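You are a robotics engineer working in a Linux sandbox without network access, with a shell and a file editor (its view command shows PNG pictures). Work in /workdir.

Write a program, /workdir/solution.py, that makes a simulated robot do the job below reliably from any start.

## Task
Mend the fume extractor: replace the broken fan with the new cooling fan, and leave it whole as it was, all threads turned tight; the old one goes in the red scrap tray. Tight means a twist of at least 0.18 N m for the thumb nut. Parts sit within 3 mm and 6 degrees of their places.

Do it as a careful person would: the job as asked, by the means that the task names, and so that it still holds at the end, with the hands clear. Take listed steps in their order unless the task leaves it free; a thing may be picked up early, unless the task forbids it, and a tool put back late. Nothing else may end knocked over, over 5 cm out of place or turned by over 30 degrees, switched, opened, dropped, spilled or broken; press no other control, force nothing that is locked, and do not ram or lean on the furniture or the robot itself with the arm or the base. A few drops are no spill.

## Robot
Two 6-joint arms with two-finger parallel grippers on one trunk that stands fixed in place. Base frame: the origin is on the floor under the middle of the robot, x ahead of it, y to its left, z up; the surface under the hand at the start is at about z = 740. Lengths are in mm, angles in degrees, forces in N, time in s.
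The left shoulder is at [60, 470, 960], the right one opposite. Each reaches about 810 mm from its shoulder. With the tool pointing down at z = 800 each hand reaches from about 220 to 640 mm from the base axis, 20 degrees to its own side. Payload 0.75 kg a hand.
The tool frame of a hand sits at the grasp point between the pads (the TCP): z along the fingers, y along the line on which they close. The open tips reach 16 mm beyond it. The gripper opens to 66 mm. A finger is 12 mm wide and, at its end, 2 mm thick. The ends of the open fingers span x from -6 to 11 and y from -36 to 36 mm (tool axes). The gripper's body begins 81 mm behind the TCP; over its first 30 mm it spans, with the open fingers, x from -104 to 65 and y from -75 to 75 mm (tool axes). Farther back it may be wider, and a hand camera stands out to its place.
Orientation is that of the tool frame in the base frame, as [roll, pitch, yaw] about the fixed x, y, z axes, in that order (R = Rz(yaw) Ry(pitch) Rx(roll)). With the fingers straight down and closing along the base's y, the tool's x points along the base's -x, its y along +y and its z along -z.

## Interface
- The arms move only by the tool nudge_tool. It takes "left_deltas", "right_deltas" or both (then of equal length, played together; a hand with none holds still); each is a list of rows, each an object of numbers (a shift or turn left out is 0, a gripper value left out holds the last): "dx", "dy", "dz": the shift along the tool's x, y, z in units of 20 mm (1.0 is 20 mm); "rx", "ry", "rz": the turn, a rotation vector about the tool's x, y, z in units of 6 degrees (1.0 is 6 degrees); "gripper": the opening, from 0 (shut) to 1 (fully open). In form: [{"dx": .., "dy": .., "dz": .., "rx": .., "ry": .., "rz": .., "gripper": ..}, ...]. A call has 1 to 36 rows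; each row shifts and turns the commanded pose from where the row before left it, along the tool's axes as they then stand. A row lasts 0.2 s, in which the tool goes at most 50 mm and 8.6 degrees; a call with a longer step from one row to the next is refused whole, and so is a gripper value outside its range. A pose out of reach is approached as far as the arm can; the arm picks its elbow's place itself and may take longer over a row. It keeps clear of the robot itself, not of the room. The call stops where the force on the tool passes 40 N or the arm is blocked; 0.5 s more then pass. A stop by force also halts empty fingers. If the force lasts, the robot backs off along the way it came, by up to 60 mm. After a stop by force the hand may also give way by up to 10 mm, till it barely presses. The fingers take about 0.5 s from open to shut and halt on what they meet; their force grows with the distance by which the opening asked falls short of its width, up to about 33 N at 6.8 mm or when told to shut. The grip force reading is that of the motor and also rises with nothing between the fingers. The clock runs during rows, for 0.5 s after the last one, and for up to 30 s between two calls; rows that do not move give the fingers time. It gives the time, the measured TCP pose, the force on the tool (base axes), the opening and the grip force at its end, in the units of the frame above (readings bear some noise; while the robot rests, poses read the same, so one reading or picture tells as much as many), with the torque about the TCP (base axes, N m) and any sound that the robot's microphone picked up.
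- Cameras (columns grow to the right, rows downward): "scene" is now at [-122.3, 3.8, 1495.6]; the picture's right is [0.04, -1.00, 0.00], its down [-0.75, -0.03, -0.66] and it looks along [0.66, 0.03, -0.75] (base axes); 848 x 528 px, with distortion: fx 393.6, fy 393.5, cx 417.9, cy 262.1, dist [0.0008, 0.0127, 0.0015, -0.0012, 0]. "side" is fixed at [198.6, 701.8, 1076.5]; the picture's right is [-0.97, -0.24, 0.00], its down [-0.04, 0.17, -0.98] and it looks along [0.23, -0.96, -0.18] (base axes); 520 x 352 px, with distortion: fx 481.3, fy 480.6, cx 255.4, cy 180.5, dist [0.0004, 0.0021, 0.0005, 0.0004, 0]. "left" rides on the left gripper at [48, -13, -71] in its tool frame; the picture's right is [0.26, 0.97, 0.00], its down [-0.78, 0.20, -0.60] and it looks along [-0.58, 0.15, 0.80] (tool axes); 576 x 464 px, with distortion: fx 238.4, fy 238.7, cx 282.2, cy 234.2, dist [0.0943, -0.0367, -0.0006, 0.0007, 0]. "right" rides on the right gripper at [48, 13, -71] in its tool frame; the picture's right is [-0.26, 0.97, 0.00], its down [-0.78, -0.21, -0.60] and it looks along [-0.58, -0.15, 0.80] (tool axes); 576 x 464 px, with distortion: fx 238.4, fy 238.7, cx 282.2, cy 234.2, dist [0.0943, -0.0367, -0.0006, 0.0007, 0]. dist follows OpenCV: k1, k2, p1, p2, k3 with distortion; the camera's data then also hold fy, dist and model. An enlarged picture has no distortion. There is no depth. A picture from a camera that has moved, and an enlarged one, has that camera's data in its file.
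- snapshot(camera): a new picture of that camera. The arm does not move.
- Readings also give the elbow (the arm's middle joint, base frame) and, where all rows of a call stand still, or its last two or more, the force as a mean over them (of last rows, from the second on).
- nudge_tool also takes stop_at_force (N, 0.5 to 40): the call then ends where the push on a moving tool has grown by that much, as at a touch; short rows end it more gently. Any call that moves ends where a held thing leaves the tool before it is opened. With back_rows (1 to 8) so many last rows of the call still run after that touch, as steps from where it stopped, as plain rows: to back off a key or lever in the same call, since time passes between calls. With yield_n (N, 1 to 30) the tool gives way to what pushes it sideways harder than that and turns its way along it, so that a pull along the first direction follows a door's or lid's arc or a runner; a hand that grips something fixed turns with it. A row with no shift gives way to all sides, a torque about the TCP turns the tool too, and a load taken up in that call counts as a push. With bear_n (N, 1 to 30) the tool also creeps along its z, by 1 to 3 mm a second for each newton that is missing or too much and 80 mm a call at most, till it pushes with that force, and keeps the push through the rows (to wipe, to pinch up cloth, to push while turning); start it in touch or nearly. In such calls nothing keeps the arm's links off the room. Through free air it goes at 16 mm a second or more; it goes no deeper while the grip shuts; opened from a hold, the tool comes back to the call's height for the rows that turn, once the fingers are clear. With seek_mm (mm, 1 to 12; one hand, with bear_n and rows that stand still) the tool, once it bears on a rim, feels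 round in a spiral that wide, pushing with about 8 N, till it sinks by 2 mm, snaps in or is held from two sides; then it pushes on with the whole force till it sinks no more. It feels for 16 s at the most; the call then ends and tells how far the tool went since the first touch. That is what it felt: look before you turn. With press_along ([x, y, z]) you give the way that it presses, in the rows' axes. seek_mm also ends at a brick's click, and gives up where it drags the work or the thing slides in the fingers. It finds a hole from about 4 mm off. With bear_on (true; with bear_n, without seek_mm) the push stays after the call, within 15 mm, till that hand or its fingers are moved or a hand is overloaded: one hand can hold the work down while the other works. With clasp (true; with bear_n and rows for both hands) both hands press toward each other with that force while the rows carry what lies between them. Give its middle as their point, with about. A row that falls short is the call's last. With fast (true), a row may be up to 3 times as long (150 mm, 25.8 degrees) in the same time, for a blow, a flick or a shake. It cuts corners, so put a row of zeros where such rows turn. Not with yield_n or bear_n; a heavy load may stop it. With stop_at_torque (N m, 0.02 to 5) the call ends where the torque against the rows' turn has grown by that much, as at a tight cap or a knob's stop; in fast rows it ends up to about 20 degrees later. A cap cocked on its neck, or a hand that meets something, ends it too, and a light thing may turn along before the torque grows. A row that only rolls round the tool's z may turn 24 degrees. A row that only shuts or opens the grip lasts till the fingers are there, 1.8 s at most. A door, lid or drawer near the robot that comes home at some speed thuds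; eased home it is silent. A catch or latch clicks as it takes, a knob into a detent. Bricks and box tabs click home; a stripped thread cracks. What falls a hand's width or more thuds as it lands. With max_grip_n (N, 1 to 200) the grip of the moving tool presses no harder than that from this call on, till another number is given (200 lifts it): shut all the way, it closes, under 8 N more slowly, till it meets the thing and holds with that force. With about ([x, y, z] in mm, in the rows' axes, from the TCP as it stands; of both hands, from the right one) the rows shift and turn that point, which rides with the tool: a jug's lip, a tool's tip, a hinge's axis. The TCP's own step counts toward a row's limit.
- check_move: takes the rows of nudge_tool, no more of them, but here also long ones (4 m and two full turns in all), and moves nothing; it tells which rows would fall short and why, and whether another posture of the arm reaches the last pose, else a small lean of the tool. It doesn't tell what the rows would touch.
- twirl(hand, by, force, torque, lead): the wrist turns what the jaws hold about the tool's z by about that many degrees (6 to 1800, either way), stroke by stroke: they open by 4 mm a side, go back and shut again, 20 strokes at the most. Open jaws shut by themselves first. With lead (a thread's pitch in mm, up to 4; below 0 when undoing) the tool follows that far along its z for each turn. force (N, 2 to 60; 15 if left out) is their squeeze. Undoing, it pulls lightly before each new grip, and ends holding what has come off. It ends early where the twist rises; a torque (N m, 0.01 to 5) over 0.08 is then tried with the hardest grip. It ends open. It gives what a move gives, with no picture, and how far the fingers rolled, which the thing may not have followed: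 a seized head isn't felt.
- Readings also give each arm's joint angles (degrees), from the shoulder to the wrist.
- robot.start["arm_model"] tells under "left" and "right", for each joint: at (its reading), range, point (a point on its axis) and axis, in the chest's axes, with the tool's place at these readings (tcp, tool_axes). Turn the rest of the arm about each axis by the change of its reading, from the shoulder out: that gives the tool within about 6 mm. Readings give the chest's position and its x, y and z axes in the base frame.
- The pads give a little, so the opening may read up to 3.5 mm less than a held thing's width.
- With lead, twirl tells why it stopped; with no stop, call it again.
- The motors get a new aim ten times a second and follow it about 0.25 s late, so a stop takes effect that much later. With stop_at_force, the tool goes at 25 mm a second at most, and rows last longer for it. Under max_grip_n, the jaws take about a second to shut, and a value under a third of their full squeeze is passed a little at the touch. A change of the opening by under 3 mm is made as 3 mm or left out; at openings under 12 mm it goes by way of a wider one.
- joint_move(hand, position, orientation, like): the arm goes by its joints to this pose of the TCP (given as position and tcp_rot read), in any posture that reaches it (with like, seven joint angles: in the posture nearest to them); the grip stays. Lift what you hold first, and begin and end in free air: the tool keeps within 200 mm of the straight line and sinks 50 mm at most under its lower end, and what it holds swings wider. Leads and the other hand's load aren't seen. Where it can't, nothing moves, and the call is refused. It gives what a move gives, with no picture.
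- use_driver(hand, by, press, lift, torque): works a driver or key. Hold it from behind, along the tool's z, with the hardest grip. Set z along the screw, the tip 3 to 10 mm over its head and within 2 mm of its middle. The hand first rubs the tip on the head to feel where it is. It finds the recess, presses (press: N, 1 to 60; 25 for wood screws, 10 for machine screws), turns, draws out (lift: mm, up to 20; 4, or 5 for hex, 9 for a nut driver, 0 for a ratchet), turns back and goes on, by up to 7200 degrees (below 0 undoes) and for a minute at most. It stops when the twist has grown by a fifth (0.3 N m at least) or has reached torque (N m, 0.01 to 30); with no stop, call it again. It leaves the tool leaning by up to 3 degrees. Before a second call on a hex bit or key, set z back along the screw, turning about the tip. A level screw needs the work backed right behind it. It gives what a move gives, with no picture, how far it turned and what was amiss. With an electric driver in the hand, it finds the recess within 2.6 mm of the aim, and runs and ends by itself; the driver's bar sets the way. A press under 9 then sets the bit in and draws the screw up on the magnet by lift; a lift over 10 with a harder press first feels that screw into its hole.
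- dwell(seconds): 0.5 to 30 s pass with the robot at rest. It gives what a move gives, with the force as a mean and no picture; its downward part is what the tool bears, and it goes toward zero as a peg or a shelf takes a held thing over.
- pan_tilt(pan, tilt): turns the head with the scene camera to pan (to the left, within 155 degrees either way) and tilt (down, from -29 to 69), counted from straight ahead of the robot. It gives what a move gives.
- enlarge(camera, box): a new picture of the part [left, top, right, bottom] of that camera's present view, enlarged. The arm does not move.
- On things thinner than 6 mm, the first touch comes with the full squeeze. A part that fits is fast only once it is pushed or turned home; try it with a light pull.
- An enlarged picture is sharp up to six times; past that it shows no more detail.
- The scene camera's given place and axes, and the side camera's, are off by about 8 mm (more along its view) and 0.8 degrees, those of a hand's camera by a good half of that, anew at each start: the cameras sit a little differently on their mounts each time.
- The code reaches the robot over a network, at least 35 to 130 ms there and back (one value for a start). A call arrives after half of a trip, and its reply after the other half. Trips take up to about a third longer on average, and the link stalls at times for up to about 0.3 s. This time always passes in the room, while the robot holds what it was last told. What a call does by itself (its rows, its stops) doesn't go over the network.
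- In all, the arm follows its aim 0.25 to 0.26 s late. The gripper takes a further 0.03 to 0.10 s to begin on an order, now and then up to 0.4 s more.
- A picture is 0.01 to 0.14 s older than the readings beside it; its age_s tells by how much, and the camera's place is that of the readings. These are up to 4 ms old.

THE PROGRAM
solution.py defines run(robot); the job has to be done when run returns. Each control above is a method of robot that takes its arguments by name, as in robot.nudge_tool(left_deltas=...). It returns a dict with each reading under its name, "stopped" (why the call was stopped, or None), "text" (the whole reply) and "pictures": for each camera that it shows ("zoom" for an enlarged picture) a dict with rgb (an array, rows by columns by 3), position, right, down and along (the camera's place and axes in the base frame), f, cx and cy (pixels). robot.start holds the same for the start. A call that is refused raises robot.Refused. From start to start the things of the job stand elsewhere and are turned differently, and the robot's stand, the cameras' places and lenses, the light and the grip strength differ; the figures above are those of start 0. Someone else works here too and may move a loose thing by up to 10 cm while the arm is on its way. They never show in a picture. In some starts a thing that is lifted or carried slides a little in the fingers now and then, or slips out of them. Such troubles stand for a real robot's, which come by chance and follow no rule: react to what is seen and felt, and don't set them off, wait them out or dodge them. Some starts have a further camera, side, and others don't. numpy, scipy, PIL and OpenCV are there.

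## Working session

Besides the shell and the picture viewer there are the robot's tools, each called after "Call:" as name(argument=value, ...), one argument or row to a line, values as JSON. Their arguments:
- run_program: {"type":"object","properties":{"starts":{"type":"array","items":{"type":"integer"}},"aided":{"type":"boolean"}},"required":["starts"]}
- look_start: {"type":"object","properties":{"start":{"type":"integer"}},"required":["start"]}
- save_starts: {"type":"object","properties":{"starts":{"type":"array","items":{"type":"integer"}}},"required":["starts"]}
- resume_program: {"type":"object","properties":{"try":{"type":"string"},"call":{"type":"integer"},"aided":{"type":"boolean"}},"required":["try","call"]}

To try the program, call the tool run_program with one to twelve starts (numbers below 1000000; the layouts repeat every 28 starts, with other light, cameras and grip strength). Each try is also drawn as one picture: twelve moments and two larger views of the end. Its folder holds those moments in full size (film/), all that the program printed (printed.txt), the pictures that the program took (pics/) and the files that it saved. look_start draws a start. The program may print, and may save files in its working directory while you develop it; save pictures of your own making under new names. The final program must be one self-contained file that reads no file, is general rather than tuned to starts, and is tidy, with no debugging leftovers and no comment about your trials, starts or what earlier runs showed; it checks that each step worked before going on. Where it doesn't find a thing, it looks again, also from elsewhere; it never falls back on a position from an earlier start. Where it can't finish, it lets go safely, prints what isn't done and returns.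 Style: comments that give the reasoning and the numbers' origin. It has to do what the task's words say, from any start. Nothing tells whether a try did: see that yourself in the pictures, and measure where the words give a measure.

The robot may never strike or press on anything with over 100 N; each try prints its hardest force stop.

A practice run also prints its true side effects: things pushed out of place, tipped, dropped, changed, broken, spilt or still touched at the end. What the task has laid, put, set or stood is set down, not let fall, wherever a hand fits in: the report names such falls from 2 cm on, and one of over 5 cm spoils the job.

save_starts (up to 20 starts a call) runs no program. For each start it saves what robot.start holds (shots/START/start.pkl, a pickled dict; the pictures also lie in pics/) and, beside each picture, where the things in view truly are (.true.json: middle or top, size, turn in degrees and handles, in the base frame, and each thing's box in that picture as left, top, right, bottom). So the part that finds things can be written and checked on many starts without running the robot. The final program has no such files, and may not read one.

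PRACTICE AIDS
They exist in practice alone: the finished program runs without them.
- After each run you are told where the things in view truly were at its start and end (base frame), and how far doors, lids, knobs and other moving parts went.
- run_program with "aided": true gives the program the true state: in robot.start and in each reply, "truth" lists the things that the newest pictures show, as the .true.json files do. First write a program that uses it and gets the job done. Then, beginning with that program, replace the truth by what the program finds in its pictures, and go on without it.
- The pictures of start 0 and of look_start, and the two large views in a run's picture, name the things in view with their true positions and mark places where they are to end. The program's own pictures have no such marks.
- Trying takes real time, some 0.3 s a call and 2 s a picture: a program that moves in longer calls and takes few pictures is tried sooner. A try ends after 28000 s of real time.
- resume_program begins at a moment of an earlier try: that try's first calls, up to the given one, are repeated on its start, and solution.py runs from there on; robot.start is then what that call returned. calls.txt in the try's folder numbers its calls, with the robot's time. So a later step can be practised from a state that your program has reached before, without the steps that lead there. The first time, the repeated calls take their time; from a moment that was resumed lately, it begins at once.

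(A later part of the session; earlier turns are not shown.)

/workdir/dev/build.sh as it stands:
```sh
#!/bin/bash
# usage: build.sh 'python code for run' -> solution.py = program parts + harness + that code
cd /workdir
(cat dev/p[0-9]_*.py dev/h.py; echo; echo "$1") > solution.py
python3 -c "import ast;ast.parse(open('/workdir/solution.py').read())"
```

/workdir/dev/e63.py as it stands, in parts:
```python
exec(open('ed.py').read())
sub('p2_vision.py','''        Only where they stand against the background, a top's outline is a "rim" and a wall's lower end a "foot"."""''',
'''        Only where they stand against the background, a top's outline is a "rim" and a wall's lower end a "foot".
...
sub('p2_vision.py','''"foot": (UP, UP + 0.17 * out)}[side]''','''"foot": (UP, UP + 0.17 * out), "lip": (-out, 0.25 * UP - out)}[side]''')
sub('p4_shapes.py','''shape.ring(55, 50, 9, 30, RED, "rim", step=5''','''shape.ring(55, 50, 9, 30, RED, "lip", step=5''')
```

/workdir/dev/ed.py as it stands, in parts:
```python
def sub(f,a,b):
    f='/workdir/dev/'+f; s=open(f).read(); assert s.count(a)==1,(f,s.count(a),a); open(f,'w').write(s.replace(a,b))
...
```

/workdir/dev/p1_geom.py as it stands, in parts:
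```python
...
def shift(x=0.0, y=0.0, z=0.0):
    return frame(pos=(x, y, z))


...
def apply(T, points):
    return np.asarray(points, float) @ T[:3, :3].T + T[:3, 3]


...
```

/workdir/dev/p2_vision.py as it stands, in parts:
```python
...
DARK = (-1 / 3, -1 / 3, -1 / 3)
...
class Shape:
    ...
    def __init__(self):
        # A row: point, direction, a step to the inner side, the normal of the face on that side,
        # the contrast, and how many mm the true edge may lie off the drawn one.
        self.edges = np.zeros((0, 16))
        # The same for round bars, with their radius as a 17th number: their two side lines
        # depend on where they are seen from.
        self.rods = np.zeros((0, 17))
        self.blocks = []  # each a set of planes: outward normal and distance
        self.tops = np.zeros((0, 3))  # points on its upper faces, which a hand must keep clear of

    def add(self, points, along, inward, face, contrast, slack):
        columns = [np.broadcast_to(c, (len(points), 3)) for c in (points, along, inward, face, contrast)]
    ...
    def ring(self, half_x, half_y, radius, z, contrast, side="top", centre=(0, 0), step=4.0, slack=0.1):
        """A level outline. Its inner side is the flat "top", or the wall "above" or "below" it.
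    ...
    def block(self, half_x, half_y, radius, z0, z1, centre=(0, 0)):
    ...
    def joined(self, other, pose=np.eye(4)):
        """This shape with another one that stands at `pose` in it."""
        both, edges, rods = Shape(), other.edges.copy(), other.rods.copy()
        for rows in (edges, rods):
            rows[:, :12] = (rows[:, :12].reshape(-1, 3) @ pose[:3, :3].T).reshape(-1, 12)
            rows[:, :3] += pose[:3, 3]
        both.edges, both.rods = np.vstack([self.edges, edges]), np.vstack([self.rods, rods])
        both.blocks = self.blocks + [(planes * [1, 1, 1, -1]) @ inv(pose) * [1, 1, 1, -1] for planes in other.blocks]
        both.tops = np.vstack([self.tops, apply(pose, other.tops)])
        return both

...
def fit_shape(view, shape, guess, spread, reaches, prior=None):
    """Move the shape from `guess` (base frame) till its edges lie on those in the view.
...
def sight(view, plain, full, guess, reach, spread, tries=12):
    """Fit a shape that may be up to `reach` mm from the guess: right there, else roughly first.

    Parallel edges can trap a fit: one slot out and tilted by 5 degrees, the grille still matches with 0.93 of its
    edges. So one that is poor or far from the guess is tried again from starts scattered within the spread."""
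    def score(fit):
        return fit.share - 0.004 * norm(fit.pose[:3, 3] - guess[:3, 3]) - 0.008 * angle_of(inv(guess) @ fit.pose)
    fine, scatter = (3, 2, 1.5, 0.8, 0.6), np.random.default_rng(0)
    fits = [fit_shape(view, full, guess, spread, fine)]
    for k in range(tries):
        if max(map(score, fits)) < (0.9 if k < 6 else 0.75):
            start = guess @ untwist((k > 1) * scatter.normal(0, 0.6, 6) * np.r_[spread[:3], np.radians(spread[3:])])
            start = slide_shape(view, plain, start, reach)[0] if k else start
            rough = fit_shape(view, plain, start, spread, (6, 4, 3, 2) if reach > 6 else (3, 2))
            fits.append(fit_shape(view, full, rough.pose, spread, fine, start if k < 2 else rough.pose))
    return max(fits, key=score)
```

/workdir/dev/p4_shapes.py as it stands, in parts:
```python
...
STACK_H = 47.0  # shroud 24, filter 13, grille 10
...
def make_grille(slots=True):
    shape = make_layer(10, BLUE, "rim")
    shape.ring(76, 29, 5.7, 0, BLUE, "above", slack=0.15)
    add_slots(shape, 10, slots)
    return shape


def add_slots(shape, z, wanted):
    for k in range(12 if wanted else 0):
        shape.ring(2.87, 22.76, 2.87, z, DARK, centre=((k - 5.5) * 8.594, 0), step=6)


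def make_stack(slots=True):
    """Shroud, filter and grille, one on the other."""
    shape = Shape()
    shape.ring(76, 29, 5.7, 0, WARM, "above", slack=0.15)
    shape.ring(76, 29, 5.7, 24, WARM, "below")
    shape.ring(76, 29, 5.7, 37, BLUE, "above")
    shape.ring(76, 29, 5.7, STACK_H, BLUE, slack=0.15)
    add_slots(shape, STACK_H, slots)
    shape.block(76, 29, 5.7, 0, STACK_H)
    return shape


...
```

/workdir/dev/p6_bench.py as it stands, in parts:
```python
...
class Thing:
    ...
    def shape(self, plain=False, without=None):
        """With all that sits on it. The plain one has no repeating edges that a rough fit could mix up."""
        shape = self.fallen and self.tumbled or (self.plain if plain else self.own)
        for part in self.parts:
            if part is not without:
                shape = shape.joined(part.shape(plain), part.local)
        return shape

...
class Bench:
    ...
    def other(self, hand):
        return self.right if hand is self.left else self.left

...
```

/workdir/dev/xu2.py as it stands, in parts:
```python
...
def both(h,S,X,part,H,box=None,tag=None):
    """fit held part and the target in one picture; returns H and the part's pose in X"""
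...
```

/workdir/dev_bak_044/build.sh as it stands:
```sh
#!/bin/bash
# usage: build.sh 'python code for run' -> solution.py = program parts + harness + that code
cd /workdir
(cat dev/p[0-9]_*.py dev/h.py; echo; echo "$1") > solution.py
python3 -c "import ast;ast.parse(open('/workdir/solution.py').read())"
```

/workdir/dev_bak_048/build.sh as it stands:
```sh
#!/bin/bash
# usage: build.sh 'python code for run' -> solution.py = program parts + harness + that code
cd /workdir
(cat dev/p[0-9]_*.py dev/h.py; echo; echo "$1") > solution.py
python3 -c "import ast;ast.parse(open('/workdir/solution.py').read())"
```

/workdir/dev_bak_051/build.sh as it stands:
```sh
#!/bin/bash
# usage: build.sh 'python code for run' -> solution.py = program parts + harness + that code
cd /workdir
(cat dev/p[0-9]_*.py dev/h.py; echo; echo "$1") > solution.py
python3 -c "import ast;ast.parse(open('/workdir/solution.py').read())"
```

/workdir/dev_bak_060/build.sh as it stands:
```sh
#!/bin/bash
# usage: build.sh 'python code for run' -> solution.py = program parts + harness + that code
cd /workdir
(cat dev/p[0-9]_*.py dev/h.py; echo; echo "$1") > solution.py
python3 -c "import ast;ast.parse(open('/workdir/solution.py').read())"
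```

```bash
cd /workdir/dev; cat ed.py; cat > e69.py <<'E'
from ed import sub
sub('p2_vision.py','''        self.tops = np.zeros((0, 3))  # points on its upper faces, which a hand must keep clear of
''','''        self.tops = np.zeros((0, 3))  # points on its upper faces, which a hand must keep clear of
        self.repeat = 0.0  # a shift along x that brings most of its edges onto others
''')
sub('p2_vision.py','''        both.tops = np.vstack([self.tops, apply(pose, other.tops)])
''','''        both.tops, both.repeat = np.vstack([self.tops, apply(pose, other.tops)]), max(self.repeat, other.repeat)
''')
sub('p2_vision.py','''    Parallel edges can trap a fit: one slot out and tilted by 5 degrees, the grille still matches with 0.93 of its
    edges. So one that is poor or far from the guess is tried again from starts scattered within the spread."""''',
'''    Parallel edges can trap a fit: one slot out, the grille still matches with up to 0.95 of its edges. So the slots
    to either side are tried too, and a fit that is poor or far from the guess is begun anew from scattered starts."""''')
sub('p2_vision.py','''    return max(fits, key=score)
''','''    best = max(fits, key=score)
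    beside = [fit_shape(view, full, best.pose @ shift(way * full.repeat), spread, fine) for way in (-1, 1) if full.repeat]
    return max([best] + beside, key=score)
''')
sub('p4_shapes.py','''    add_slots(shape, 10, slots)
    return shape


def add_slots(shape, z, wanted):
    for k in range(12 if wanted else 0):
        shape.ring(2.87, 22.76, 2.87, z, DARK, centre=((k - 5.5) * 8.594, 0), step=6)
''','''    return with_slots(shape, 10) if slots else shape


def with_slots(shape, z):
    shape.repeat = 8.594
    for k in range(12):
        shape.ring(2.87, 22.76, 2.87, z, DARK, centre=((k - 5.5) * shape.repeat, 0), step=6)
    return shape
''')
sub('p4_shapes.py','''    add_slots(shape, STACK_H, slots)
    shape.block(76, 29, 5.7, 0, STACK_H)
    return shape
''','''    shape.block(76, 29, 5.7, 0, STACK_H)
    return with_slots(shape, STACK_H) if slots else shape
''')
E
python3 e69.py; sed -n 80,200p h.py; cat p7_plan.py
```

```text
def sub(f,a,b):
    f='/workdir/dev/'+f; s=open(f).read(); assert s.count(a)==1,(f,s.count(a),a); open(f,'w').write(s.replace(a,b))
def cut(f,a,b,new):
    f='/workdir/dev/'+f; s=open(f).read(); i=s.index(a); j=s.index(b,i) if b else len(s); open(f,'w').write(s[:i]+new+s[j:])
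    o=b.overview
    pickle.dump(dict(k=k,calls=CALLS[0],pictures={n:dict(p,rgb=np.asarray(p['rgb'])//255) for n,p in START[0]['pictures'].items() if n in ('left','right')},start={n:v for n,v in START[0].items() if n!='pictures'},hands=[{n:v for n,v in h.__dict__.items() if n not in('link','chain','camera')} for h in b.hands],things=[(idx(t.host),t.local,t.doubt) for t in b.things],board=b.board,overview=o.__dict__,job={n:v for n,v in job.__dict__.items() if n not in('bench','plan')}),open('ck%d.pk'%k,'wb'))
START=[None]
def load_job(robot,path):
    d=pickle.load(open('/workdir/runs/'+path,'rb')); 
    class R: start=dict(d['start'],pictures=d.get('pictures') or pickle.load(open('/workdir/shots/%s/start.pkl'%path.split('/')[0].split('start')[1],'rb'))['pictures'])
    START[0]=R.start; job=Job(R); b=job.bench; b.link.robot=robot; b.link.state=robot.start; CALLS[0]=d['calls']
    for h,v in zip(b.hands,d['hands']): h.__dict__.update(v)
    for t,(i,local,doubt) in zip(b.things,d['things']): t.put(None if i is None else (b.hands if i[0]=='h' else b.things)[i[1]],local); t.doubt=doubt
    b.board=d['board']; b.overview=View.__new__(View); b.overview.__dict__.update(d['overview']); job.__dict__.update(d['job'])
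    return job,d['k']
def run_steps(robot,path=None,last=99,pre=None):
    if path: job,first=load_job(robot,path)
    else: job,first=Job(robot),0; START[0]=robot.start
    PRE=[pre] if pre else []
    for k,(name,step) in list(enumerate(job.steps()))[first:last]:
        log('STEP',k,name); STEP[0]=k; JOB[0]=job
        def logged():
            try:
                if PRE: PRE.pop()(job); raise Trouble('pre')
                return step()
            except Exception: log(traceback.format_exc()); print('(%d)'%CALLS[0],end=' '); raise
        rec=Job.recover
        def lrec():
            try: return rec(job)
            except Exception: log(traceback.format_exc()); print('(%d)'%CALLS[0],end=' '); raise
        job.recover=lrec
        try: job.attempt(logged); del job.recover
        except Exception as e:
            print('FAILED',k,name,CALLS[0],repr(e)); log(traceback.format_exc()); print(state(job))
            try: job.give_up()
            except Exception as e: print('give_up crashed',repr(e))
            return job
        save(job,k+1); log('DONE',state(job)); log('CK %d@%d'%(k+1,CALLS[0]))
    print('all done',CALLS[0]); return job


# ----------------------------------------------------------------------------------------------
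# Choosing hands, grips and places
# ----------------------------------------------------------------------------------------------

TRAVEL_Z = 900.0  # the nuts' tops are at 849, and a held part hangs up to 25 mm under the TCP
NUT_GRIP = shift(z=21) @ DOWN  # on the nut's axis, the fingertips 5 mm above what it stands on
SLACK = 13.0  # nearer to its full stretch than this, the arm is hard to steer


def grip_at(lean, x=0.0, z=13.0):
    """The tool's pose on a flat-sided thing. A lean about the closing line adds 3 mm of reach a degree."""
    return shift(x, 0, z) @ DOWN @ turn("y", lean) @ shift(*-PAD)


LEANS = (0, 8, -8, 16, -16, 23, -23, 30, -30, 36, -36, 40, -40)  # at 40 the gripper's body is 12 mm above the board
# The whole extractor is held by its shroud, anywhere along it.
SLIDE_GRIPS = [turn("z", side) @ grip_at(lean, x, DECK_Z + 13)
               for lean in (0, 12, -12, 24, -24) for x in (0, -25, 25, -50, 50) for side in (0, 180)]


def strain(tool):
    """What a lean counts against a grip, on the scale of the planner's other scores."""
    return (tilt_of(tool) / 16) ** 2


def raised(tools):
    tools = np.array(tools)
    tools[..., 2, 3] = np.maximum(tools[..., 2, 3], TRAVEL_Z)
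    return tools


class Stop:
    """A place where a thing is to be taken or left: the poses that will do, and what it sits on there."""

    def __init__(self, poses, host=None, costs=0.0, room=15.0):
        self.poses, self.host, self.costs, self.room = np.array(poses), host, costs, room


class Planner:
    def __init__(self, bench):
        self.bench = bench

    def opening(self, thing):
        """The fingers' gap around a thing: 5 mm or more a side, as far as the gripper opens."""
        return {0: 38.0, 90: 62.0, 180: 66.0}[thing.period]

    def grips(self, thing, most=max(LEANS)):
        """From all its like sides, those that lean by so many degrees at most. On a low thing the fingers go deeper."""
        height = thing.half[0] if thing.tip == 90 else 13 if thing.height > NUT_H else 10
        return [inv(thing.tipped(thing.tip)) @ turn("z", side) @ grip_at(lean, z=height) for lean in LEANS if abs(lean) <= most
                for side in range(0, 360, 180 if thing.tip == 90 else thing.period or 30)]

    def obstacles(self, *without):
        return np.vstack([np.zeros((0, 3))] + [apply(t.pose(), t.shape().tops) for t in self.bench.roots(without)])

    def ease(self, hand, tools):
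        """0 for poses of the tool that the hand comes down on with ease, less for others, minus infinity if it can't."""
        slack = np.minimum(hand.slack(tools), hand.slack(raised(tools)))
        bend, roll = hand.posture(tools)
        able = (slack > SLACK) & (np.abs(roll) < 160) & (bend > 30) & (bend < 105)  # a straight wrist would whirl
        able &= tools[..., 2, 2] < -np.cos(np.radians(max(LEANS) + 3))
        cramped = np.maximum(300 - tools[..., 0, 3], 0) / 40  # near the trunk
        return np.where(able, -(np.maximum(40 - slack, 0) / 22) ** 2 - (roll / 220) ** 2 - cramped ** 2, -np.inf)

    def rate(self, hand, thing, grip, stop):
        """How well each pose of the stop suits this grip: by reach, and by room for fingers and gripper."""
        tools = stop.poses @ grip
        scores = self.ease(hand, tools) - stop.costs
        if stop.host is self.bench.base and thing.period:  # there, only the sides along the extractor are free
            scores[np.abs(tools[:, :3, 1] @ stop.host.pose()[:3, 1]) < 0.9] = -np.inf
        able = np.isfinite(scores)
        if able.any():
            others = self.obstacles(thing, stop.host)
            room = make_jaws(self.opening(thing)).clearance(tools[able], others)
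            if stop.host is not None:
                others = np.vstack([others, apply(stop.host.pose(), stop.host.shape().tops)])
            above = np.minimum(GRIPPER.clearance(tools[able], others), GRIPPER.clearance(grip[None], thing.shape().tops))
            crowding = np.maximum(1 - room / stop.room, 0) ** 2 + np.maximum(1 - above / 15, 0) ** 2
            scores[able] -= np.where((room > 1) & (above > 4), 4 * crowding, np.inf)
        return scores

    def choose(self, thing, grips, *stops, hands=None):
        """The best hand and grip for all these stops, with the thing's pose at each; None if there is none."""
        best, choice = -np.inf, None
        if any(len(stop.poses) == 0 for stop in stops):
            return None
        for hand in hands or self.bench.hands:
            for grip in grips:
                total, poses = -strain(stops[0].poses[0] @ grip), []
                for stop in stops:
                    if total > best:
                        scores = self.rate(hand, thing, grip, stop)
                        total += scores.max()
                        poses.append(stop.poses[np.argmax(scores)])
                if total > best:
                    best, choice = total, (hand, grip, poses)
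        return choice

    def fetch(self, thing, grips, stop):
        """The same for taking the thing from where it is now to the stop."""
        return self.choose(thing, grips, Stop([thing.pose()], thing.host), stop)

    def can_take(self, thing):
        return self.choose(thing, self.grips(thing), Stop([thing.pose()])) is not None

    def in_tray(self):
        tray = self.bench.tray
        return Stop([tray.pose() @ shift(z=TRAY_FLOOR) @ turn("z", a) for a in range(0, 360, 15)], tray)

    def on_pegs(self, side):
        return Stop(self.bench.new_fan.turns(self.bench.base.pose() @ fan_seat(side)), self.bench.base)

    def kept_free(self, thing):
        """The nuts come off first, but the cover has fewer spots to choose from, so they leave it its best one."""
        stack = self.bench.stack
        choice = thing.period == 0 and stack.host is self.bench.base and self.fetch(stack, self.grips(stack, 36), self.aside(stack))
        return [apply(choice[2][1], STACK.tops)] if choice else []

    def room(self, thing, poses, *more):
        """How far the thing would stay from all others at these poses; 0 where it wouldn't be on the board.

        Room is short when the cover has come apart, so a layer's ends may then overhang."""
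        half = np.minimum(thing.half, 35) if thing in self.bench.layers else thing.half
        corners = np.array([[sx * half[0], sy * half[1], 0, 1] for sx, sy in SQUARE])
        on_board = self.bench.inset((corners @ poses.transpose(0, 2, 1))[..., :3]).min(1) > 8
        column, room = Shape(), np.zeros(len(poses))
        column.block(*thing.half, 3 if thing.period else NUT_R, -20, 120)
        room[on_board] = column.clearance(poses[on_board], np.vstack([self.obstacles(thing), self.bench.clutter, *more]))
        return room

    def free_spots(self, thing, near):
        """The places on the board where the whole thing has room, the nearer to a point the better."""
        middles = self.bench.board_points(-10, 20).reshape(-1, 3)
        turned = [levelled(self.bench.board, 0)[:3, :3] @ turn("z", a)[:3, :3] for a in range(0, 360, 30)]
        poses = np.array([frame(rot, middle) for middle in middles for rot in turned])
        room = self.room(thing, poses, *self.kept_free(thing))
        costs = np.linalg.norm(poses[:, :2, 3] - near[:2], axis=1) / 100 + 3 * np.maximum(1 - room / 45, 0) ** 2
        return Stop(poses[room > 5] @ thing.tipped(thing.tip), costs=costs[room > 5], room=35)

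    def aside(self, thing):
        """Where a thing may be left for now, face up or nearer to that. One grip turns it by 80 degrees at most.

        It is twice as wide as thick, so it stays on its side if let go within 22 degrees of that, and else drops on a face.
        The board hasn't room for three layers, so they are piled with the one on top that goes back first."""
        upper = [layer for layer in self.bench.layers if thing in self.bench.layers and layer.seat[2, 3] > thing.seat[2, 3]]
        for pile in upper:
            if pile.host is None and not pile.fallen and all(part in upper for part in pile.parts):
                return Stop(thing.turns(levelled(pile.pose(), pile.top())), pile)
        spots = self.free_spots(thing, thing.pose()[:3, 3])
        ends = {0: [0], 90: [20, 35, 50], 180: [100, -100, 105, -105]}[thing.tip]
        return Stop(np.vstack([spots.poses @ inv(thing.tipped(thing.tip)) @ thing.tipped(end) for end in ends]),
                    costs=np.concatenate([spots.costs + abs(end) / 30 for end in ends]), room=spots.room)

    def relay(self, thing, grips, stop):
        """The first leg on the way to a stop that no single grip gets the thing to, by one or two free spots."""
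        middle = (thing.pose()[:3, 3] + stop.poses[np.argmin(stop.costs), :3, 3]) / 2
        for _ in range(2):
            spots = self.free_spots(thing, middle)
            if len(spots.poses) == 0:
                break
            onward = np.full(len(spots.poses), -np.inf)
            for hand in self.bench.hands:
                for grip in grips:
                    score = self.rate(hand, thing, grip, stop).max() - strain(spots.poses[0] @ grip)
                    if np.isfinite(score):
                        onward = np.maximum(onward, score + self.rate(hand, thing, grip, spots))
            stop, grips = Stop(spots.poses, costs=-onward, room=25), self.grips(thing)
            choice = self.fetch(thing, grips, stop)
            if choice is not None:
                return choice
        raise Trouble(f"no hand can bring the {thing.name} to its place")

    def drag_plan(self, thing):
        """Hand, the tool's pose with its shut tips on the thing, and the way to draw them.

        What leans is drawn downhill, a layer that stands on edge is tipped face up, and else it goes
        away from its neighbours. Where that would take it out of reach, it comes toward the robot."""
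        pose, middle, others = thing.pose(), thing.middle(), self.obstacles(thing)
        offsets = (middle - others[others[:, 2] > middle[2]])[:, :2]
        way = np.r_[unit(np.sum(offsets / np.sum(offsets ** 2, 1, keepdims=True) ** 2, 0)), 0]
        if thing.period == 180 and tilt_of(pose) > 20:
            way = unit(pose[:3, 2] * [1, 1, 0]) * (1 if tilt_of(pose) < 78 else -1)
        way = way * (45 if thing.period == 180 else 20)
        rise = np.min(np.r_[thing.half, thing.height / 2] / np.maximum(np.abs(pose[2, :3]), 1e-3))
        tools = np.array([upright(middle + rise * UP, yaw) @ DOWN @ turn("y", lean) @ shift(-PAD[0], 0, -TIP)
                          for yaw in range(0, 360, 15) for lean in LEANS])
        room = np.minimum(make_jaws(0).clearance(tools, others), GRIPPER.clearance(tools, others))
        costs = np.where(room > 0, [strain(tool) for tool in tools] - np.minimum(room, 10) / 3, np.inf)
        for way in (way, np.array([-norm(way), 0, 0])):
            scores = np.array([self.ease(hand, tools) + self.ease(hand, shift(*way) @ tools) - costs for hand in self.bench.hands])
            if np.isfinite(scores.max()):
                k, best = np.unravel_index(np.argmax(scores), scores.shape)
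                return self.bench.hands[k], tools[best], way
        raise Trouble(f"no hand can get at the {thing.name}")

    def slide_plan(self, goal):
        """Hand, grip and the poses on the way for sliding the extractor to the goal; None if it can't be done."""
        base = self.bench.base
        way = np.array([between(base.pose(), goal, share) for share in np.linspace(0, 1, 7)])
        room = BASE.clearance(way, self.obstacles(base) * [1, 1, 0] + (BOARD_Z + 20) * UP)
        if room.min() < min(10, room[0] - 1, room[-1] - 1):
            return None
        best, choice = -np.inf, None
        for hand in self.bench.hands:
            for grip in SLIDE_GRIPS:
                total = -strain(grip) - (grip[0, 3] / 60) ** 2
                if total + self.ease(hand, way @ grip).min() > best:
                    total += self.rate(hand, base, grip, Stop(way)).min()
                    if total > best:
                        best, choice = total, (hand, grip)
        return choice

    def fans_get_through(self, pose):
        """Whether the hands could change either fan if the extractor stood open here, give or take 5 degrees."""
        bench, base = self.bench, self.bench.base
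        now, parts, base.parts = base.local, base.parts, []
        try:
            for side, yaw in SQUARE:
                base.local = pose @ turn("z", 5 * yaw)
                bench.old_fan.put(base, fan_seat(side))
                for fan, lean, stop in ((bench.old_fan, 36, self.in_tray()), (bench.new_fan, 23, self.on_pegs(side))):
                    if self.fetch(fan, self.grips(fan, lean), stop) is None:
                        self.relay(fan, self.grips(fan, lean), stop)
            return True
        except Trouble:
            return False
        finally:
            bench.old_fan.put(None, None)
            base.local, base.parts = now, parts

    def working_pose(self):
        """Where the extractor should stand for the repair, as near as may be to where it does.

        A nut needs an upright tool, which only reaches 580 mm; the cover and the fans allow a lean."""
        bench, base = self.bench, self.bench.base
        now = base.pose()
        poses = np.array([now] + [upright((x, y, BOARD_Z), yaw_of(now) + a) for x in range(340, 500, 10)
                                  for y in range(-100, 181, 10) for a in range(-120, 121, 10)])

        def easiest(seat, grips, left_cost=0.0, right_cost=0.0):
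            return np.max([self.ease(hand, poses @ seat @ turn("z", side) @ grip) - strain(grip) - cost
                           for hand, cost in zip(bench.hands, (left_cost, right_cost))
                           for grip in grips for side in (0, 180)], 0)
        # The tray and the new fan crowd the right side: the cover had best go to the left one, and
        # the right hand had best change the fan. A lean the other way would put its camera on a stud.
        scores = easiest(bench.stack.seat, [grip_at(lean) for lean in (0, 8, -8, 16, -16)], right_cost=3)
        for side in SIDES:
            scores += 1.5 * easiest(nut_seat(side), [NUT_GRIP])
            scores += 0.6 * easiest(fan_seat(side), [grip_at(lean) for lean in (0, 8, 16, 23)], left_cost=5)
        corners = np.array([[90 * sx, 42 * sy, 0, 1] for sx, sy in SQUARE])
        overhang = np.maximum(-bench.inset((corners @ poses.transpose(0, 2, 1))[..., :3]).min(1), 0)
        turned = np.abs(wrap(np.degrees(np.arctan2(poses[:, 1, 0], poses[:, 0, 0])) - yaw_of(now)))
        scores[1:] -= (1.0 + np.linalg.norm(poses[:, :2, 3] - now[:2, 3], axis=1) / 100 + turned / 60 + overhang / 25)[1:]
        scores[bench.inset(poses[:, :3, 3]) < 35] = -np.inf
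        ranked = [k for k in np.argsort(-scores) if np.isfinite(scores[k])]
        room = BASE.clearance(poses[ranked], self.obstacles(base) * [1, 1, 0] + (BOARD_Z + 20) * UP)
        scores[ranked] -= np.where(room > 10, np.maximum(1 - room / 40, 0) * 2, np.inf)
        blocking = []  # poses in which it stands in the fans' way
        for k in np.argsort(-scores)[:600]:
            if np.isfinite(scores[k]) and not any(near(poses[k], pose, 15, 15) for pose in blocking if k):
                if k == 0 or self.slide_plan(poses[k]):
                    if self.fans_get_through(poses[k]):
                        return poses[k]
                    blocking.append(poses[k])
        return blocking[0] if blocking else None
```

```bash
cd /workdir/dev; ./build.sh 'def run(robot): run_steps(robot)'; cat sum.py | head -40; cat /workdir/runs/0{61,62,64,67,68,70}_*/log.txt | grep "fit look extractor" | python3 -c "
import sys,re
n=0;b=0
for l in sys.stdin:
    v=[float(x) for x in l[l.rindex('[')+1:l.rindex(']')].split()]; n+=1
    if abs(v[0])>6: b+=1
print(n,b)"
```

```text
import glob,re,sys,numpy as np
for d in sorted(glob.glob('/workdir/runs/%03d_start*'%int(sys.argv[1]))):
    L=open(d+'/log.txt').read().split('\n'); step=0; rel=0; F={}; tz={}; seeks=0; n={}; last=0; ws=[]
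    for l in L:
        m=re.search(r'\[(\d+) \d+\] STEP (\d+)',l)
        if m: n[step]=int(m.group(1))-last; last=int(m.group(1)); step=int(m.group(2))
        if ' rel ' in l: rel+=1
        if '] seek' in l: seeks+=1
        m=re.search(r'fit watch_cover \w+ (\S+)',l)
        if m: ws.append(float(m.group(1)))
        m=re.search(r'F \[(.*?)\] Tz (\S+)',l)
        if m:
            f=np.linalg.norm(np.array(m.group(1).split(),float)); F[step]=max(F.get(step,0),f); tz[step]=max(tz.get(step,0),float(m.group(2)))
    print(d[-8:],'calls',[n.get(k) for k in range(12)],'rel',rel,'minshare %.2f'%min(ws or [0]),'seek',seeks,'Fmax %d@%d'%(max(F.values()),max(F,key=F.get)),'Tz',tz.get(9),tz.get(10))
5772 111
```

Call:
run_program(
  starts=[303,311,312,313,314,315,316,317,318,319,320,321],
  aided=true,
)

```text
start 303: the program ran to its end; ended at 861 s after 544 calls; force stops 0; side effects: none; picture: runs/071_start303/film.png
truly, at the start (base frame, mm): fume extractor base middle [421.0, 7.0, 797.0], turned -77.0 degrees; cooling fan middle [305.0, -115.0, 758.0], turned 70.0 degrees; fan shroud middle [421.0, 7.0, 800.0], turned -77.0 degrees; carbon filter middle [421.0, 7.0, 818.0], turned -77.0 degrees; intake grille middle [421.0, 7.0, 830.0], turned -77.0 degrees; thumb nut middle [406.0, 70.0, 842.0], turned -77.0 degrees; thumb nut middle [436.0, -57.0, 842.0], turned -77.0 degrees; red scrap tray top [503.0, -285.0, 752.0], turned -91.0 degrees; red scrap tray middle [503.0, -285.0, 763.0], turned -91.0 degrees; grey parts board middle [447.0, -39.0, 744.0], turned -91.0 degrees
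truly, at the end (base frame, mm): fume extractor base middle [417.0, 4.0, 797.0], turned -78.0 degrees; cooling fan middle [423.0, -21.0, 798.0], turned -168.0 degrees; fan shroud middle [418.0, 5.0, 800.0], turned -78.0 degrees; carbon filter middle [418.0, 5.0, 818.0], turned -78.0 degrees; intake grille middle [418.0, 5.0, 830.0], turned -78.0 degrees; thumb nut middle [404.0, 68.0, 842.0], turned -33.0 degrees; thumb nut middle [431.0, -60.0, 842.0], turned 97.0 degrees; broken fan middle [502.0, -284.0, 762.0], turned -150.0 degrees; red scrap tray top [503.0, -285.0, 752.0], turned -91.0 degrees; red scrap tray middle [503.0, -285.0, 763.0], turned -91.0 degrees; orange cloth middle [654.0, 427.0, 766.0], its own corners [[540.0, 469.0, 741.0], [680.0, 443.0, 741.0], [796.0, 349.0, 741.0], [598.0, 468.0, 800.0]], 19% lying open
(76) Try 1 failed, since the right hand was stopped: stopped in row 9 (right hand): the held thing left the tool; the commanded pose is now the measured one.
The thumb nut has slipped out of the hand.
all done 544

start 311: the program ran to its end; ended at 914 s after 554 calls; force stops 0; side effects: none; picture: runs/071_start311/film.png
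truly, at the start (base frame, mm): fume extractor base middle [461.0, 110.0, 797.0], turned -74.0 degrees; cooling fan middle [512.0, -101.0, 758.0], turned -176.0 degrees; fan shroud middle [461.0, 110.0, 800.0], turned -74.0 degrees; carbon filter middle [461.0, 110.0, 818.0], turned -74.0 degrees; intake grille middle [461.0, 110.0, 830.0], turned -74.0 degrees; thumb nut middle [443.0, 173.0, 842.0], turned -74.0 degrees; thumb nut middle [480.0, 48.0, 842.0], turned -74.0 degrees; red scrap tray top [324.0, -257.0, 752.0], turned 77.0 degrees; grey parts board middle [429.0, -4.0, 744.0], turned -92.0 degrees; red scrap tray middle [324.0, -257.0, 763.0], turned 77.0 degrees
truly, at the end (base frame, mm): fume extractor base middle [463.0, 116.0, 797.0], turned -72.0 degrees; cooling fan middle [470.0, 92.0, 798.0], turned -72.0 degrees; fan shroud middle [463.0, 116.0, 800.0], turned -72.0 degrees; carbon filter middle [463.0, 116.0, 818.0], turned -72.0 degrees; intake grille middle [463.0, 116.0, 830.0], turned -72.0 degrees; thumb nut middle [443.0, 178.0, 842.0], turned 61.0 degrees; thumb nut middle [483.0, 54.0, 842.0], turned 0.0 degrees; broken fan middle [327.0, -258.0, 762.0], turned -148.0 degrees; red scrap tray top [324.0, -257.0, 752.0], turned 78.0 degrees; red scrap tray middle [324.0, -257.0, 763.0], turned 78.0 degrees; orange cloth middle [654.0, 427.0, 766.0], its own corners [[540.0, 469.0, 741.0], [680.0, 443.0, 741.0], [796.0, 349.0, 741.0], [598.0, 468.0, 800.0]], 19% lying open
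all done 554

start 312: the program ran to its end; ended at 1365 s after 766 calls; force stops 0; side effects: none; picture: runs/071_start312/film.png
truly, at the start (base frame, mm): fume extractor base middle [387.0, -53.0, 797.0], turned -92.0 degrees; cooling fan middle [288.0, -14.0, 758.0], turned 161.0 degrees; fan shroud middle [387.0, -53.0, 800.0], turned -92.0 degrees; carbon filter middle [387.0, -53.0, 818.0], turned -92.0 degrees; intake grille middle [387.0, -53.0, 830.0], turned -92.0 degrees; thumb nut middle [389.0, 12.0, 842.0], turned -92.0 degrees; thumb nut middle [385.0, -118.0, 842.0], turned -92.0 degrees; red scrap tray top [352.0, -285.0, 752.0], turned -13.0 degrees; red scrap tray middle [352.0, -285.0, 763.0], turned -13.0 degrees; grey parts board middle [391.0, -81.0, 744.0], turned -88.0 degrees; fume extractor leaflet middle [665.0, -40.0, 873.0], turned -90.0 degrees
truly, at the end (base frame, mm): fume extractor base middle [394.0, -25.0, 797.0], turned -94.0 degrees; cooling fan middle [288.0, -14.0, 758.0], turned 161.0 degrees; fan shroud middle [394.0, -25.0, 800.0], turned -94.0 degrees; carbon filter middle [394.0, -25.0, 818.0], turned -94.0 degrees; intake grille middle [394.0, -25.0, 830.0], turned -94.0 degrees; thumb nut middle [398.0, 39.0, 842.0], turned -94.0 degrees; thumb nut middle [200.0, -108.0, 747.0], turned 146.0 degrees; red scrap tray top [352.0, -285.0, 752.0], turned -13.0 degrees; red scrap tray middle [352.0, -285.0, 763.0], turned -13.0 degrees; orange cloth middle [604.0, 427.0, 766.0], its own corners [[490.0, 469.0, 741.0], [630.0, 443.0, 741.0], [746.0, 349.0, 741.0], [548.0, 468.0, 800.0]], 19% lying open; grey parts board middle [391.0, -81.0, 744.0], turned -88.0 degrees
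(81) Try 1 failed, since the right hand was stopped: stopped in row 21 (right hand): the held thing left the tool; the commanded pose is now the measured one.
The thumb nut has slipped out of the hand.
(159) Try 2 failed, since the fallen thumb nut was not found.
(234) Try 3 failed, since the fallen thumb nut was not found.
(310) Try 4 failed, since the fallen thumb nut was not found.
(385) Try 5 failed, since the fallen thumb nut was not found.
(462) Try 6 failed, since the fallen thumb nut was not found.
(537) Try 7 failed, since the fallen thumb nut was not found.
(613) Try 8 failed, since the fallen thumb nut was not found.
(689) Try 9 failed, since the fallen thumb nut was not found.
(764) Try 10 failed, since the fallen thumb nut was not found.
FAILED 2 take off the first nut 764 Trouble('10 tries failed')
extractor[410 -15 748  88] scrap[ 367 -278  748  166] cover[410 -15 788  88] new[301  -7 748  71] thumb[ 316 -116  729   72] thumb[412  50 835  88]

start 313: the program ran to its end; ended at 873 s after 538 calls; force stops 0; side effects: none; picture: runs/071_start313/film.png
truly, at the start (base frame, mm): fume extractor base middle [474.0, -84.0, 797.0], turned -117.0 degrees; cooling fan middle [368.0, -236.0, 758.0], turned -82.0 degrees; fan shroud middle [474.0, -84.0, 800.0], turned -117.0 degrees; carbon filter middle [474.0, -84.0, 818.0], turned -117.0 degrees; intake grille middle [474.0, -84.0, 830.0], turned -117.0 degrees; thumb nut middle [504.0, -27.0, 842.0], turned -117.0 degrees; thumb nut middle [444.0, -142.0, 842.0], turned -117.0 degrees; red scrap tray top [503.0, -292.0, 752.0], turned -90.0 degrees; grey parts board middle [444.0, -46.0, 744.0], turned -90.0 degrees; red scrap tray middle [503.0, -292.0, 763.0], turned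 -90.0 degrees; fume extractor leaflet middle [715.0, -40.0, 873.0], turned -90.0 degrees
truly, at the end (base frame, mm): fume extractor base middle [476.0, -87.0, 797.0], turned -115.0 degrees; cooling fan middle [465.0, -110.0, 798.0], turned -26.0 degrees; fan shroud middle [477.0, -86.0, 800.0], turned -116.0 degrees; carbon filter middle [477.0, -86.0, 818.0], turned -116.0 degrees; intake grille middle [477.0, -86.0, 830.0], turned -116.0 degrees; thumb nut middle [504.0, -28.0, 842.0], turned 29.0 degrees; thumb nut middle [448.0, -145.0, 842.0], turned -47.0 degrees; broken fan middle [508.0, -291.0, 762.0], turned -165.0 degrees; red scrap tray top [503.0, -291.0, 752.0], turned -90.0 degrees; red scrap tray middle [503.0, -291.0, 763.0], turned -90.0 degrees; orange cloth middle [654.0, 427.0, 766.0], its own corners [[540.0, 469.0, 741.0], [680.0, 443.0, 741.0], [796.0, 349.0, 741.0], [598.0, 468.0, 800.0]], 19% lying open
all done 538

start 314: the program ran to its end; ended at 845 s after 532 calls; force stops 0; side effects: none; picture: runs/071_start314/film.png
truly, at the start (base frame, mm): fume extractor base middle [400.0, -75.0, 797.0], turned -74.0 degrees; cooling fan middle [331.0, -223.0, 758.0], turned -81.0 degrees; fan shroud middle [400.0, -75.0, 800.0], turned -74.0 degrees; carbon filter middle [400.0, -75.0, 818.0], turned -74.0 degrees; intake grille middle [400.0, -75.0, 830.0], turned -74.0 degrees; thumb nut middle [383.0, -12.0, 842.0], turned -74.0 degrees; thumb nut middle [418.0, -137.0, 842.0], turned -74.0 degrees; red scrap tray top [509.0, -297.0, 752.0], turned -90.0 degrees; grey parts board middle [449.0, -52.0, 744.0], turned -90.0 degrees; red scrap tray middle [509.0, -297.0, 763.0], turned -90.0 degrees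; fume extractor leaflet middle [715.0, -40.0, 873.0], turned -90.0 degrees
truly, at the end (base frame, mm): fume extractor base middle [406.0, -78.0, 797.0], turned -75.0 degrees; cooling fan middle [413.0, -102.0, 798.0], turned 15.0 degrees; fan shroud middle [407.0, -77.0, 800.0], turned -75.0 degrees; carbon filter middle [407.0, -77.0, 818.0], turned -75.0 degrees; intake grille middle [407.0, -77.0, 830.0], turned -75.0 degrees; thumb nut middle [389.0, -15.0, 842.0], turned -18.0 degrees; thumb nut middle [424.0, -140.0, 842.0], turned 57.0 degrees; broken fan middle [510.0, -297.0, 762.0], turned -150.0 degrees; red scrap tray top [509.0, -297.0, 752.0], turned -90.0 degrees; red scrap tray middle [509.0, -297.0, 763.0], turned -90.0 degrees; orange cloth middle [654.0, 427.0, 766.0], its own corners [[540.0, 469.0, 741.0], [680.0, 443.0, 741.0], [796.0, 349.0, 741.0], [598.0, 468.0, 800.0]], 19% lying open
all done 532

start 315: the program ran to its end; ended at 917 s after 538 calls; force stops 0; side effects: none; picture: runs/071_start315/film.png
truly, at the start (base frame, mm): fume extractor base middle [460.0, 27.0, 797.0], turned -72.0 degrees; cooling fan middle [352.0, -190.0, 758.0], turned 49.0 degrees; fan shroud middle [460.0, 27.0, 800.0], turned -72.0 degrees; carbon filter middle [460.0, 27.0, 818.0], turned -72.0 degrees; intake grille middle [460.0, 27.0, 830.0], turned -72.0 degrees; thumb nut middle [440.0, 89.0, 842.0], turned -72.0 degrees; thumb nut middle [480.0, -35.0, 842.0], turned -72.0 degrees; red scrap tray top [506.0, -279.0, 752.0], turned -87.0 degrees; grey parts board middle [433.0, -37.0, 744.0], turned -87.0 degrees; red scrap tray middle [506.0, -279.0, 763.0], turned -87.0 degrees; fume extractor leaflet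 middle [715.0, -40.0, 873.0], turned -90.0 degrees
truly, at the end (base frame, mm): fume extractor base middle [459.0, 24.0, 797.0], turned -74.0 degrees; cooling fan middle [466.0, 0.0, 798.0], turned 106.0 degrees; fan shroud middle [459.0, 25.0, 800.0], turned -73.0 degrees; carbon filter middle [459.0, 25.0, 818.0], turned -73.0 degrees; intake grille middle [459.0, 25.0, 830.0], turned -73.0 degrees; thumb nut middle [441.0, 87.0, 842.0], turned -55.0 degrees; thumb nut middle [477.0, -38.0, 842.0], turned -49.0 degrees; broken fan middle [504.0, -279.0, 762.0], turned -162.0 degrees; red scrap tray top [505.0, -278.0, 752.0], turned -87.0 degrees; red scrap tray middle [505.0, -278.0, 763.0], turned -87.0 degrees; orange cloth middle [654.0, 427.0, 766.0], its own corners [[540.0, 469.0, 741.0], [680.0, 443.0, 741.0], [796.0, 349.0, 741.0], [598.0, 468.0, 800.0]], 19% lying open
all done 538

start 316: the program ran to its end; ended at 925 s after 574 calls; force stops 0; side effects: none; picture: runs/071_start316/film.png
truly, at the start (base frame, mm): fume extractor base middle [460.0, 19.0, 797.0], turned -89.0 degrees; cooling fan middle [326.0, -62.0, 758.0], turned -162.0 degrees; fan shroud middle [459.0, 19.0, 800.0], turned -89.0 degrees; carbon filter middle [459.0, 19.0, 818.0], turned -89.0 degrees; intake grille middle [459.0, 19.0, 830.0], turned -89.0 degrees; thumb nut middle [458.0, 84.0, 842.0], turned -89.0 degrees; thumb nut middle [461.0, -46.0, 842.0], turned -89.0 degrees; red scrap tray top [455.0, -335.0, 752.0], turned -90.0 degrees; grey parts board middle [395.0, -90.0, 744.0], turned -90.0 degrees; red scrap tray middle [455.0, -335.0, 763.0], turned -90.0 degrees; fume extractor leaflet middle [663.0, -68.0, 873.0],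 turned -92.0 degrees; orange cloth middle [604.0, 377.0, 766.0], its own corners [[490.0, 419.0, 741.0], [630.0, 393.0, 741.0], [746.0, 299.0, 741.0], [548.0, 418.0, 800.0]], 19% lying open
truly, at the end (base frame, mm): fume extractor base middle [464.0, 22.0, 797.0], turned -89.0 degrees; cooling fan middle [465.0, -3.0, 798.0], turned -89.0 degrees; fan shroud middle [464.0, 22.0, 800.0], turned -89.0 degrees; carbon filter middle [465.0, 22.0, 818.0], turned -89.0 degrees; intake grille middle [465.0, 22.0, 830.0], turned -89.0 degrees; thumb nut middle [463.0, 87.0, 842.0], turned -118.0 degrees; thumb nut middle [466.0, -43.0, 842.0], turned 68.0 degrees; broken fan middle [456.0, -334.0, 762.0], turned 15.0 degrees; red scrap tray top [455.0, -335.0, 752.0], turned -90.0 degrees; red scrap tray middle [455.0, -335.0, 763.0], turned -90.0 degrees; orange cloth middle [604.0, 377.0, 766.0], its own corners [[490.0, 419.0, 741.0], [630.0, 393.0, 741.0], [746.0, 299.0, 741.0], [548.0, 418.0, 800.0]], 19% lying open; grey parts board middle [395.0, -90.0, 744.0], turned -90.0 degrees
(405) Try 1 failed, since the thumb nut is not where it was.
all done 574

start 317: the program ran to its end; ended at 845 s after 557 calls; force stops 0; side effects: none; picture: runs/071_start317/film.png
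truly, at the start (base frame, mm): fume extractor base middle [343.0, -79.0, 797.0], turned -111.0 degrees; cooling fan middle [291.0, -242.0, 758.0], turned -174.0 degrees; fan shroud middle [343.0, -79.0, 800.0], turned -111.0 degrees; carbon filter middle [343.0, -79.0, 818.0], turned -111.0 degrees; intake grille middle [343.0, -79.0, 830.0], turned -111.0 degrees; thumb nut middle [366.0, -18.0, 842.0], turned -111.0 degrees; thumb nut middle [319.0, -140.0, 842.0], turned -111.0 degrees; red scrap tray top [455.0, -285.0, 752.0], turned -90.0 degrees; grey parts board middle [395.0, -40.0, 744.0], turned -90.0 degrees; red scrap tray middle [455.0, -285.0, 763.0], turned -90.0 degrees; fume extractor leaflet middle [665.0, -40.0, 873.0], turned -90.0 degrees
truly, at the end (base frame, mm): fume extractor base middle [348.0, -86.0, 797.0], turned -110.0 degrees; cooling fan middle [339.0, -110.0, 798.0], turned -110.0 degrees; fan shroud middle [348.0, -87.0, 800.0], turned -111.0 degrees; carbon filter middle [348.0, -86.0, 818.0], turned -110.0 degrees; intake grille middle [348.0, -86.0, 830.0], turned -110.0 degrees; thumb nut middle [371.0, -25.0, 842.0], turned 20.0 degrees; thumb nut middle [326.0, -147.0, 842.0], turned -122.0 degrees; broken fan middle [457.0, -287.0, 762.0], turned -149.0 degrees; red scrap tray top [455.0, -285.0, 752.0], turned -90.0 degrees; red scrap tray middle [455.0, -285.0, 763.0], turned -90.0 degrees; orange cloth middle [604.0, 427.0, 766.0], its own corners [[490.0, 469.0, 741.0], [630.0, 443.0, 741.0], [746.0, 349.0, 741.0], [548.0, 468.0, 800.0]], 19% lying open
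all done 557

start 318: the program ran to its end; ended at 896 s after 555 calls; force stops 0; side effects: none; picture: runs/071_start318/film.png
truly, at the start (base frame, mm): fume extractor base middle [481.0, -49.0, 797.0], turned -53.0 degrees; cooling fan middle [327.0, -224.0, 758.0], turned -72.0 degrees; fan shroud middle [481.0, -49.0, 800.0], turned -53.0 degrees; carbon filter middle [481.0, -49.0, 818.0], turned -53.0 degrees; intake grille middle [481.0, -49.0, 830.0], turned -53.0 degrees; thumb nut middle [442.0, 2.0, 842.0], turned -53.0 degrees; thumb nut middle [521.0, -101.0, 842.0], turned -53.0 degrees; red scrap tray top [328.0, -354.0, 752.0], turned -34.0 degrees; red scrap tray middle [328.0, -354.0, 763.0], turned -34.0 degrees; grey parts board middle [448.0, -91.0, 744.0], turned -90.0 degrees
truly, at the end (base frame, mm): fume extractor base middle [474.0, -52.0, 797.0], turned -56.0 degrees; cooling fan middle [488.0, -73.0, 798.0], turned 34.0 degrees; fan shroud middle [474.0, -52.0, 800.0], turned -56.0 degrees; carbon filter middle [475.0, -52.0, 818.0], turned -56.0 degrees; intake grille middle [475.0, -52.0, 830.0], turned -56.0 degrees; thumb nut middle [437.0, 2.0, 842.0], turned 6.0 degrees; thumb nut middle [510.0, -106.0, 842.0], turned 131.0 degrees; broken fan middle [328.0, -353.0, 762.0], turned -155.0 degrees; red scrap tray top [328.0, -354.0, 752.0], turned -34.0 degrees; red scrap tray middle [328.0, -354.0, 763.0], turned -34.0 degrees; orange cloth middle [654.0, 427.0, 766.0], its own corners [[540.0, 469.0, 741.0], [680.0, 443.0, 741.0], [796.0, 349.0, 741.0], [598.0, 468.0, 800.0]], 19% lying open; grey parts board middle [448.0, -91.0, 744.0], turned -90.0 degrees
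all done 555

start 319: the program ran to its end; ended at 1041 s after 626 calls; force stops 0; side effects: none; picture: runs/071_start319/film.png
truly, at the start (base frame, mm): fume extractor base middle [478.0, -74.0, 797.0], turned -121.0 degrees; cooling fan middle [335.0, 58.0, 758.0], turned -157.0 degrees; fan shroud middle [478.0, -74.0, 800.0], turned -121.0 degrees; carbon filter middle [478.0, -74.0, 818.0], turned -121.0 degrees; intake grille middle [478.0, -74.0, 830.0], turned -121.0 degrees; thumb nut middle [512.0, -19.0, 842.0], turned -121.0 degrees; thumb nut middle [444.0, -130.0, 842.0], turned -121.0 degrees; red scrap tray top [330.0, -256.0, 752.0], turned -106.0 degrees; red scrap tray middle [330.0, -256.0, 763.0], turned -106.0 degrees; grey parts board middle [427.0, -38.0, 744.0], turned -89.0 degrees
truly, at the end (base frame, mm): fume extractor base middle [481.0, -79.0, 797.0], turned -122.0 degrees; cooling fan middle [468.0, -100.0, 798.0], turned 58.0 degrees; fan shroud middle [482.0, -79.0, 800.0], turned -122.0 degrees; carbon filter middle [482.0, -79.0, 818.0], turned -122.0 degrees; intake grille middle [482.0, -79.0, 830.0], turned -122.0 degrees; thumb nut middle [516.0, -24.0, 842.0], turned -53.0 degrees; thumb nut middle [447.0, -134.0, 842.0], turned 64.0 degrees; broken fan middle [329.0, -255.0, 762.0], turned -136.0 degrees; red scrap tray top [330.0, -256.0, 752.0], turned -106.0 degrees; red scrap tray middle [330.0, -256.0, 763.0], turned -106.0 degrees; orange cloth middle [654.0, 427.0, 766.0], its own corners [[540.0, 469.0, 741.0], [680.0, 443.0, 741.0], [796.0, 349.0, 741.0], [598.0, 468.0, 800.0]], 19% lying open
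Looking from elsewhere, since the left hand's camera does not show its fingers well.
Looking from elsewhere, since the right hand's camera does not show its fingers well.
(258) Try 1 failed, since the right hand was stopped: stopped in row 6 (right hand): the held thing left the tool; the commanded pose is now the measured one.
The thumb nut has slipped out of the hand.
(305) Try 2 failed, since the thumb nut is not where it was.
all done 626

start 320: the program ran to its end; ended at 875 s after 583 calls; force stops 0; side effects: none; picture: runs/071_start320/film.png
truly, at the start (base frame, mm): fume extractor base middle [451.0, 63.0, 797.0], turned -97.0 degrees; cooling fan middle [489.0, -198.0, 758.0], turned 47.0 degrees; fan shroud middle [451.0, 63.0, 800.0], turned -97.0 degrees; carbon filter middle [451.0, 63.0, 818.0], turned -97.0 degrees; intake grille middle [451.0, 63.0, 830.0], turned -97.0 degrees; thumb nut middle [459.0, 127.0, 842.0], turned -97.0 degrees; thumb nut middle [443.0, -2.0, 842.0], turned -97.0 degrees; red scrap tray top [505.0, -300.0, 752.0], turned -89.0 degrees; grey parts board middle [440.0, -56.0, 744.0], turned -89.0 degrees; red scrap tray middle [505.0, -300.0, 763.0], turned -89.0 degrees
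truly, at the end (base frame, mm): fume extractor base middle [450.0, 64.0, 797.0], turned -98.0 degrees; cooling fan middle [447.0, 39.0, 798.0], turned 82.0 degrees; fan shroud middle [451.0, 64.0, 800.0], turned -98.0 degrees; carbon filter middle [451.0, 64.0, 818.0], turned -98.0 degrees; intake grille middle [451.0, 64.0, 830.0], turned -98.0 degrees; thumb nut middle [459.0, 129.0, 842.0], turned 73.0 degrees; thumb nut middle [442.0, 0.0, 842.0], turned -47.0 degrees; broken fan middle [507.0, -297.0, 762.0], turned -163.0 degrees; red scrap tray top [505.0, -300.0, 752.0], turned -89.0 degrees; red scrap tray middle [505.0, -300.0, 763.0], turned -89.0 degrees; orange cloth middle [654.0, 427.0, 766.0], its own corners [[540.0, 469.0, 741.0], [680.0, 443.0, 741.0], [796.0, 349.0, 741.0], [598.0, 468.0, 800.0]], 19% lying open; grey parts board middle [440.0, -56.0, 744.0], turned -89.0 degrees
all done 583

start 321: the program ran to its end; ended at 862 s after 553 calls; force stops 0; side effects: none; picture: runs/071_start321/film.png
truly, at the start (base frame, mm): fume extractor base middle [426.0, -14.0, 797.0], turned -82.0 degrees; cooling fan middle [458.0, -181.0, 758.0], turned 63.0 degrees; fan shroud middle [426.0, -14.0, 800.0], turned -82.0 degrees; carbon filter middle [426.0, -14.0, 818.0], turned -82.0 degrees; intake grille middle [426.0, -14.0, 830.0], turned -82.0 degrees; thumb nut middle [418.0, 51.0, 842.0], turned -82.0 degrees; thumb nut middle [435.0, -78.0, 842.0], turned -82.0 degrees; red scrap tray top [505.0, -285.0, 752.0], turned -90.0 degrees; grey parts board middle [445.0, -40.0, 744.0], turned -90.0 degrees; red scrap tray middle [505.0, -285.0, 763.0], turned -90.0 degrees
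truly, at the end (base frame, mm): fume extractor base middle [424.0, -12.0, 797.0], turned -80.0 degrees; cooling fan middle [428.0, -37.0, 798.0], turned 99.0 degrees; fan shroud middle [424.0, -13.0, 800.0], turned -80.0 degrees; carbon filter middle [424.0, -13.0, 818.0], turned -80.0 degrees; intake grille middle [424.0, -13.0, 830.0], turned -80.0 degrees; thumb nut middle [413.0, 52.0, 842.0], turned 79.0 degrees; thumb nut middle [435.0, -77.0, 842.0], turned 161.0 degrees; broken fan middle [506.0, -285.0, 762.0], turned -150.0 degrees; red scrap tray top [505.0, -285.0, 752.0], turned -90.0 degrees; red scrap tray middle [505.0, -285.0, 763.0], turned -90.0 degrees; orange cloth middle [654.0, 427.0, 766.0], its own corners [[540.0, 469.0, 741.0], [680.0, 443.0, 741.0], [796.0, 349.0, 741.0], [598.0, 468.0, 800.0]], 19% lying open
all done 553
```

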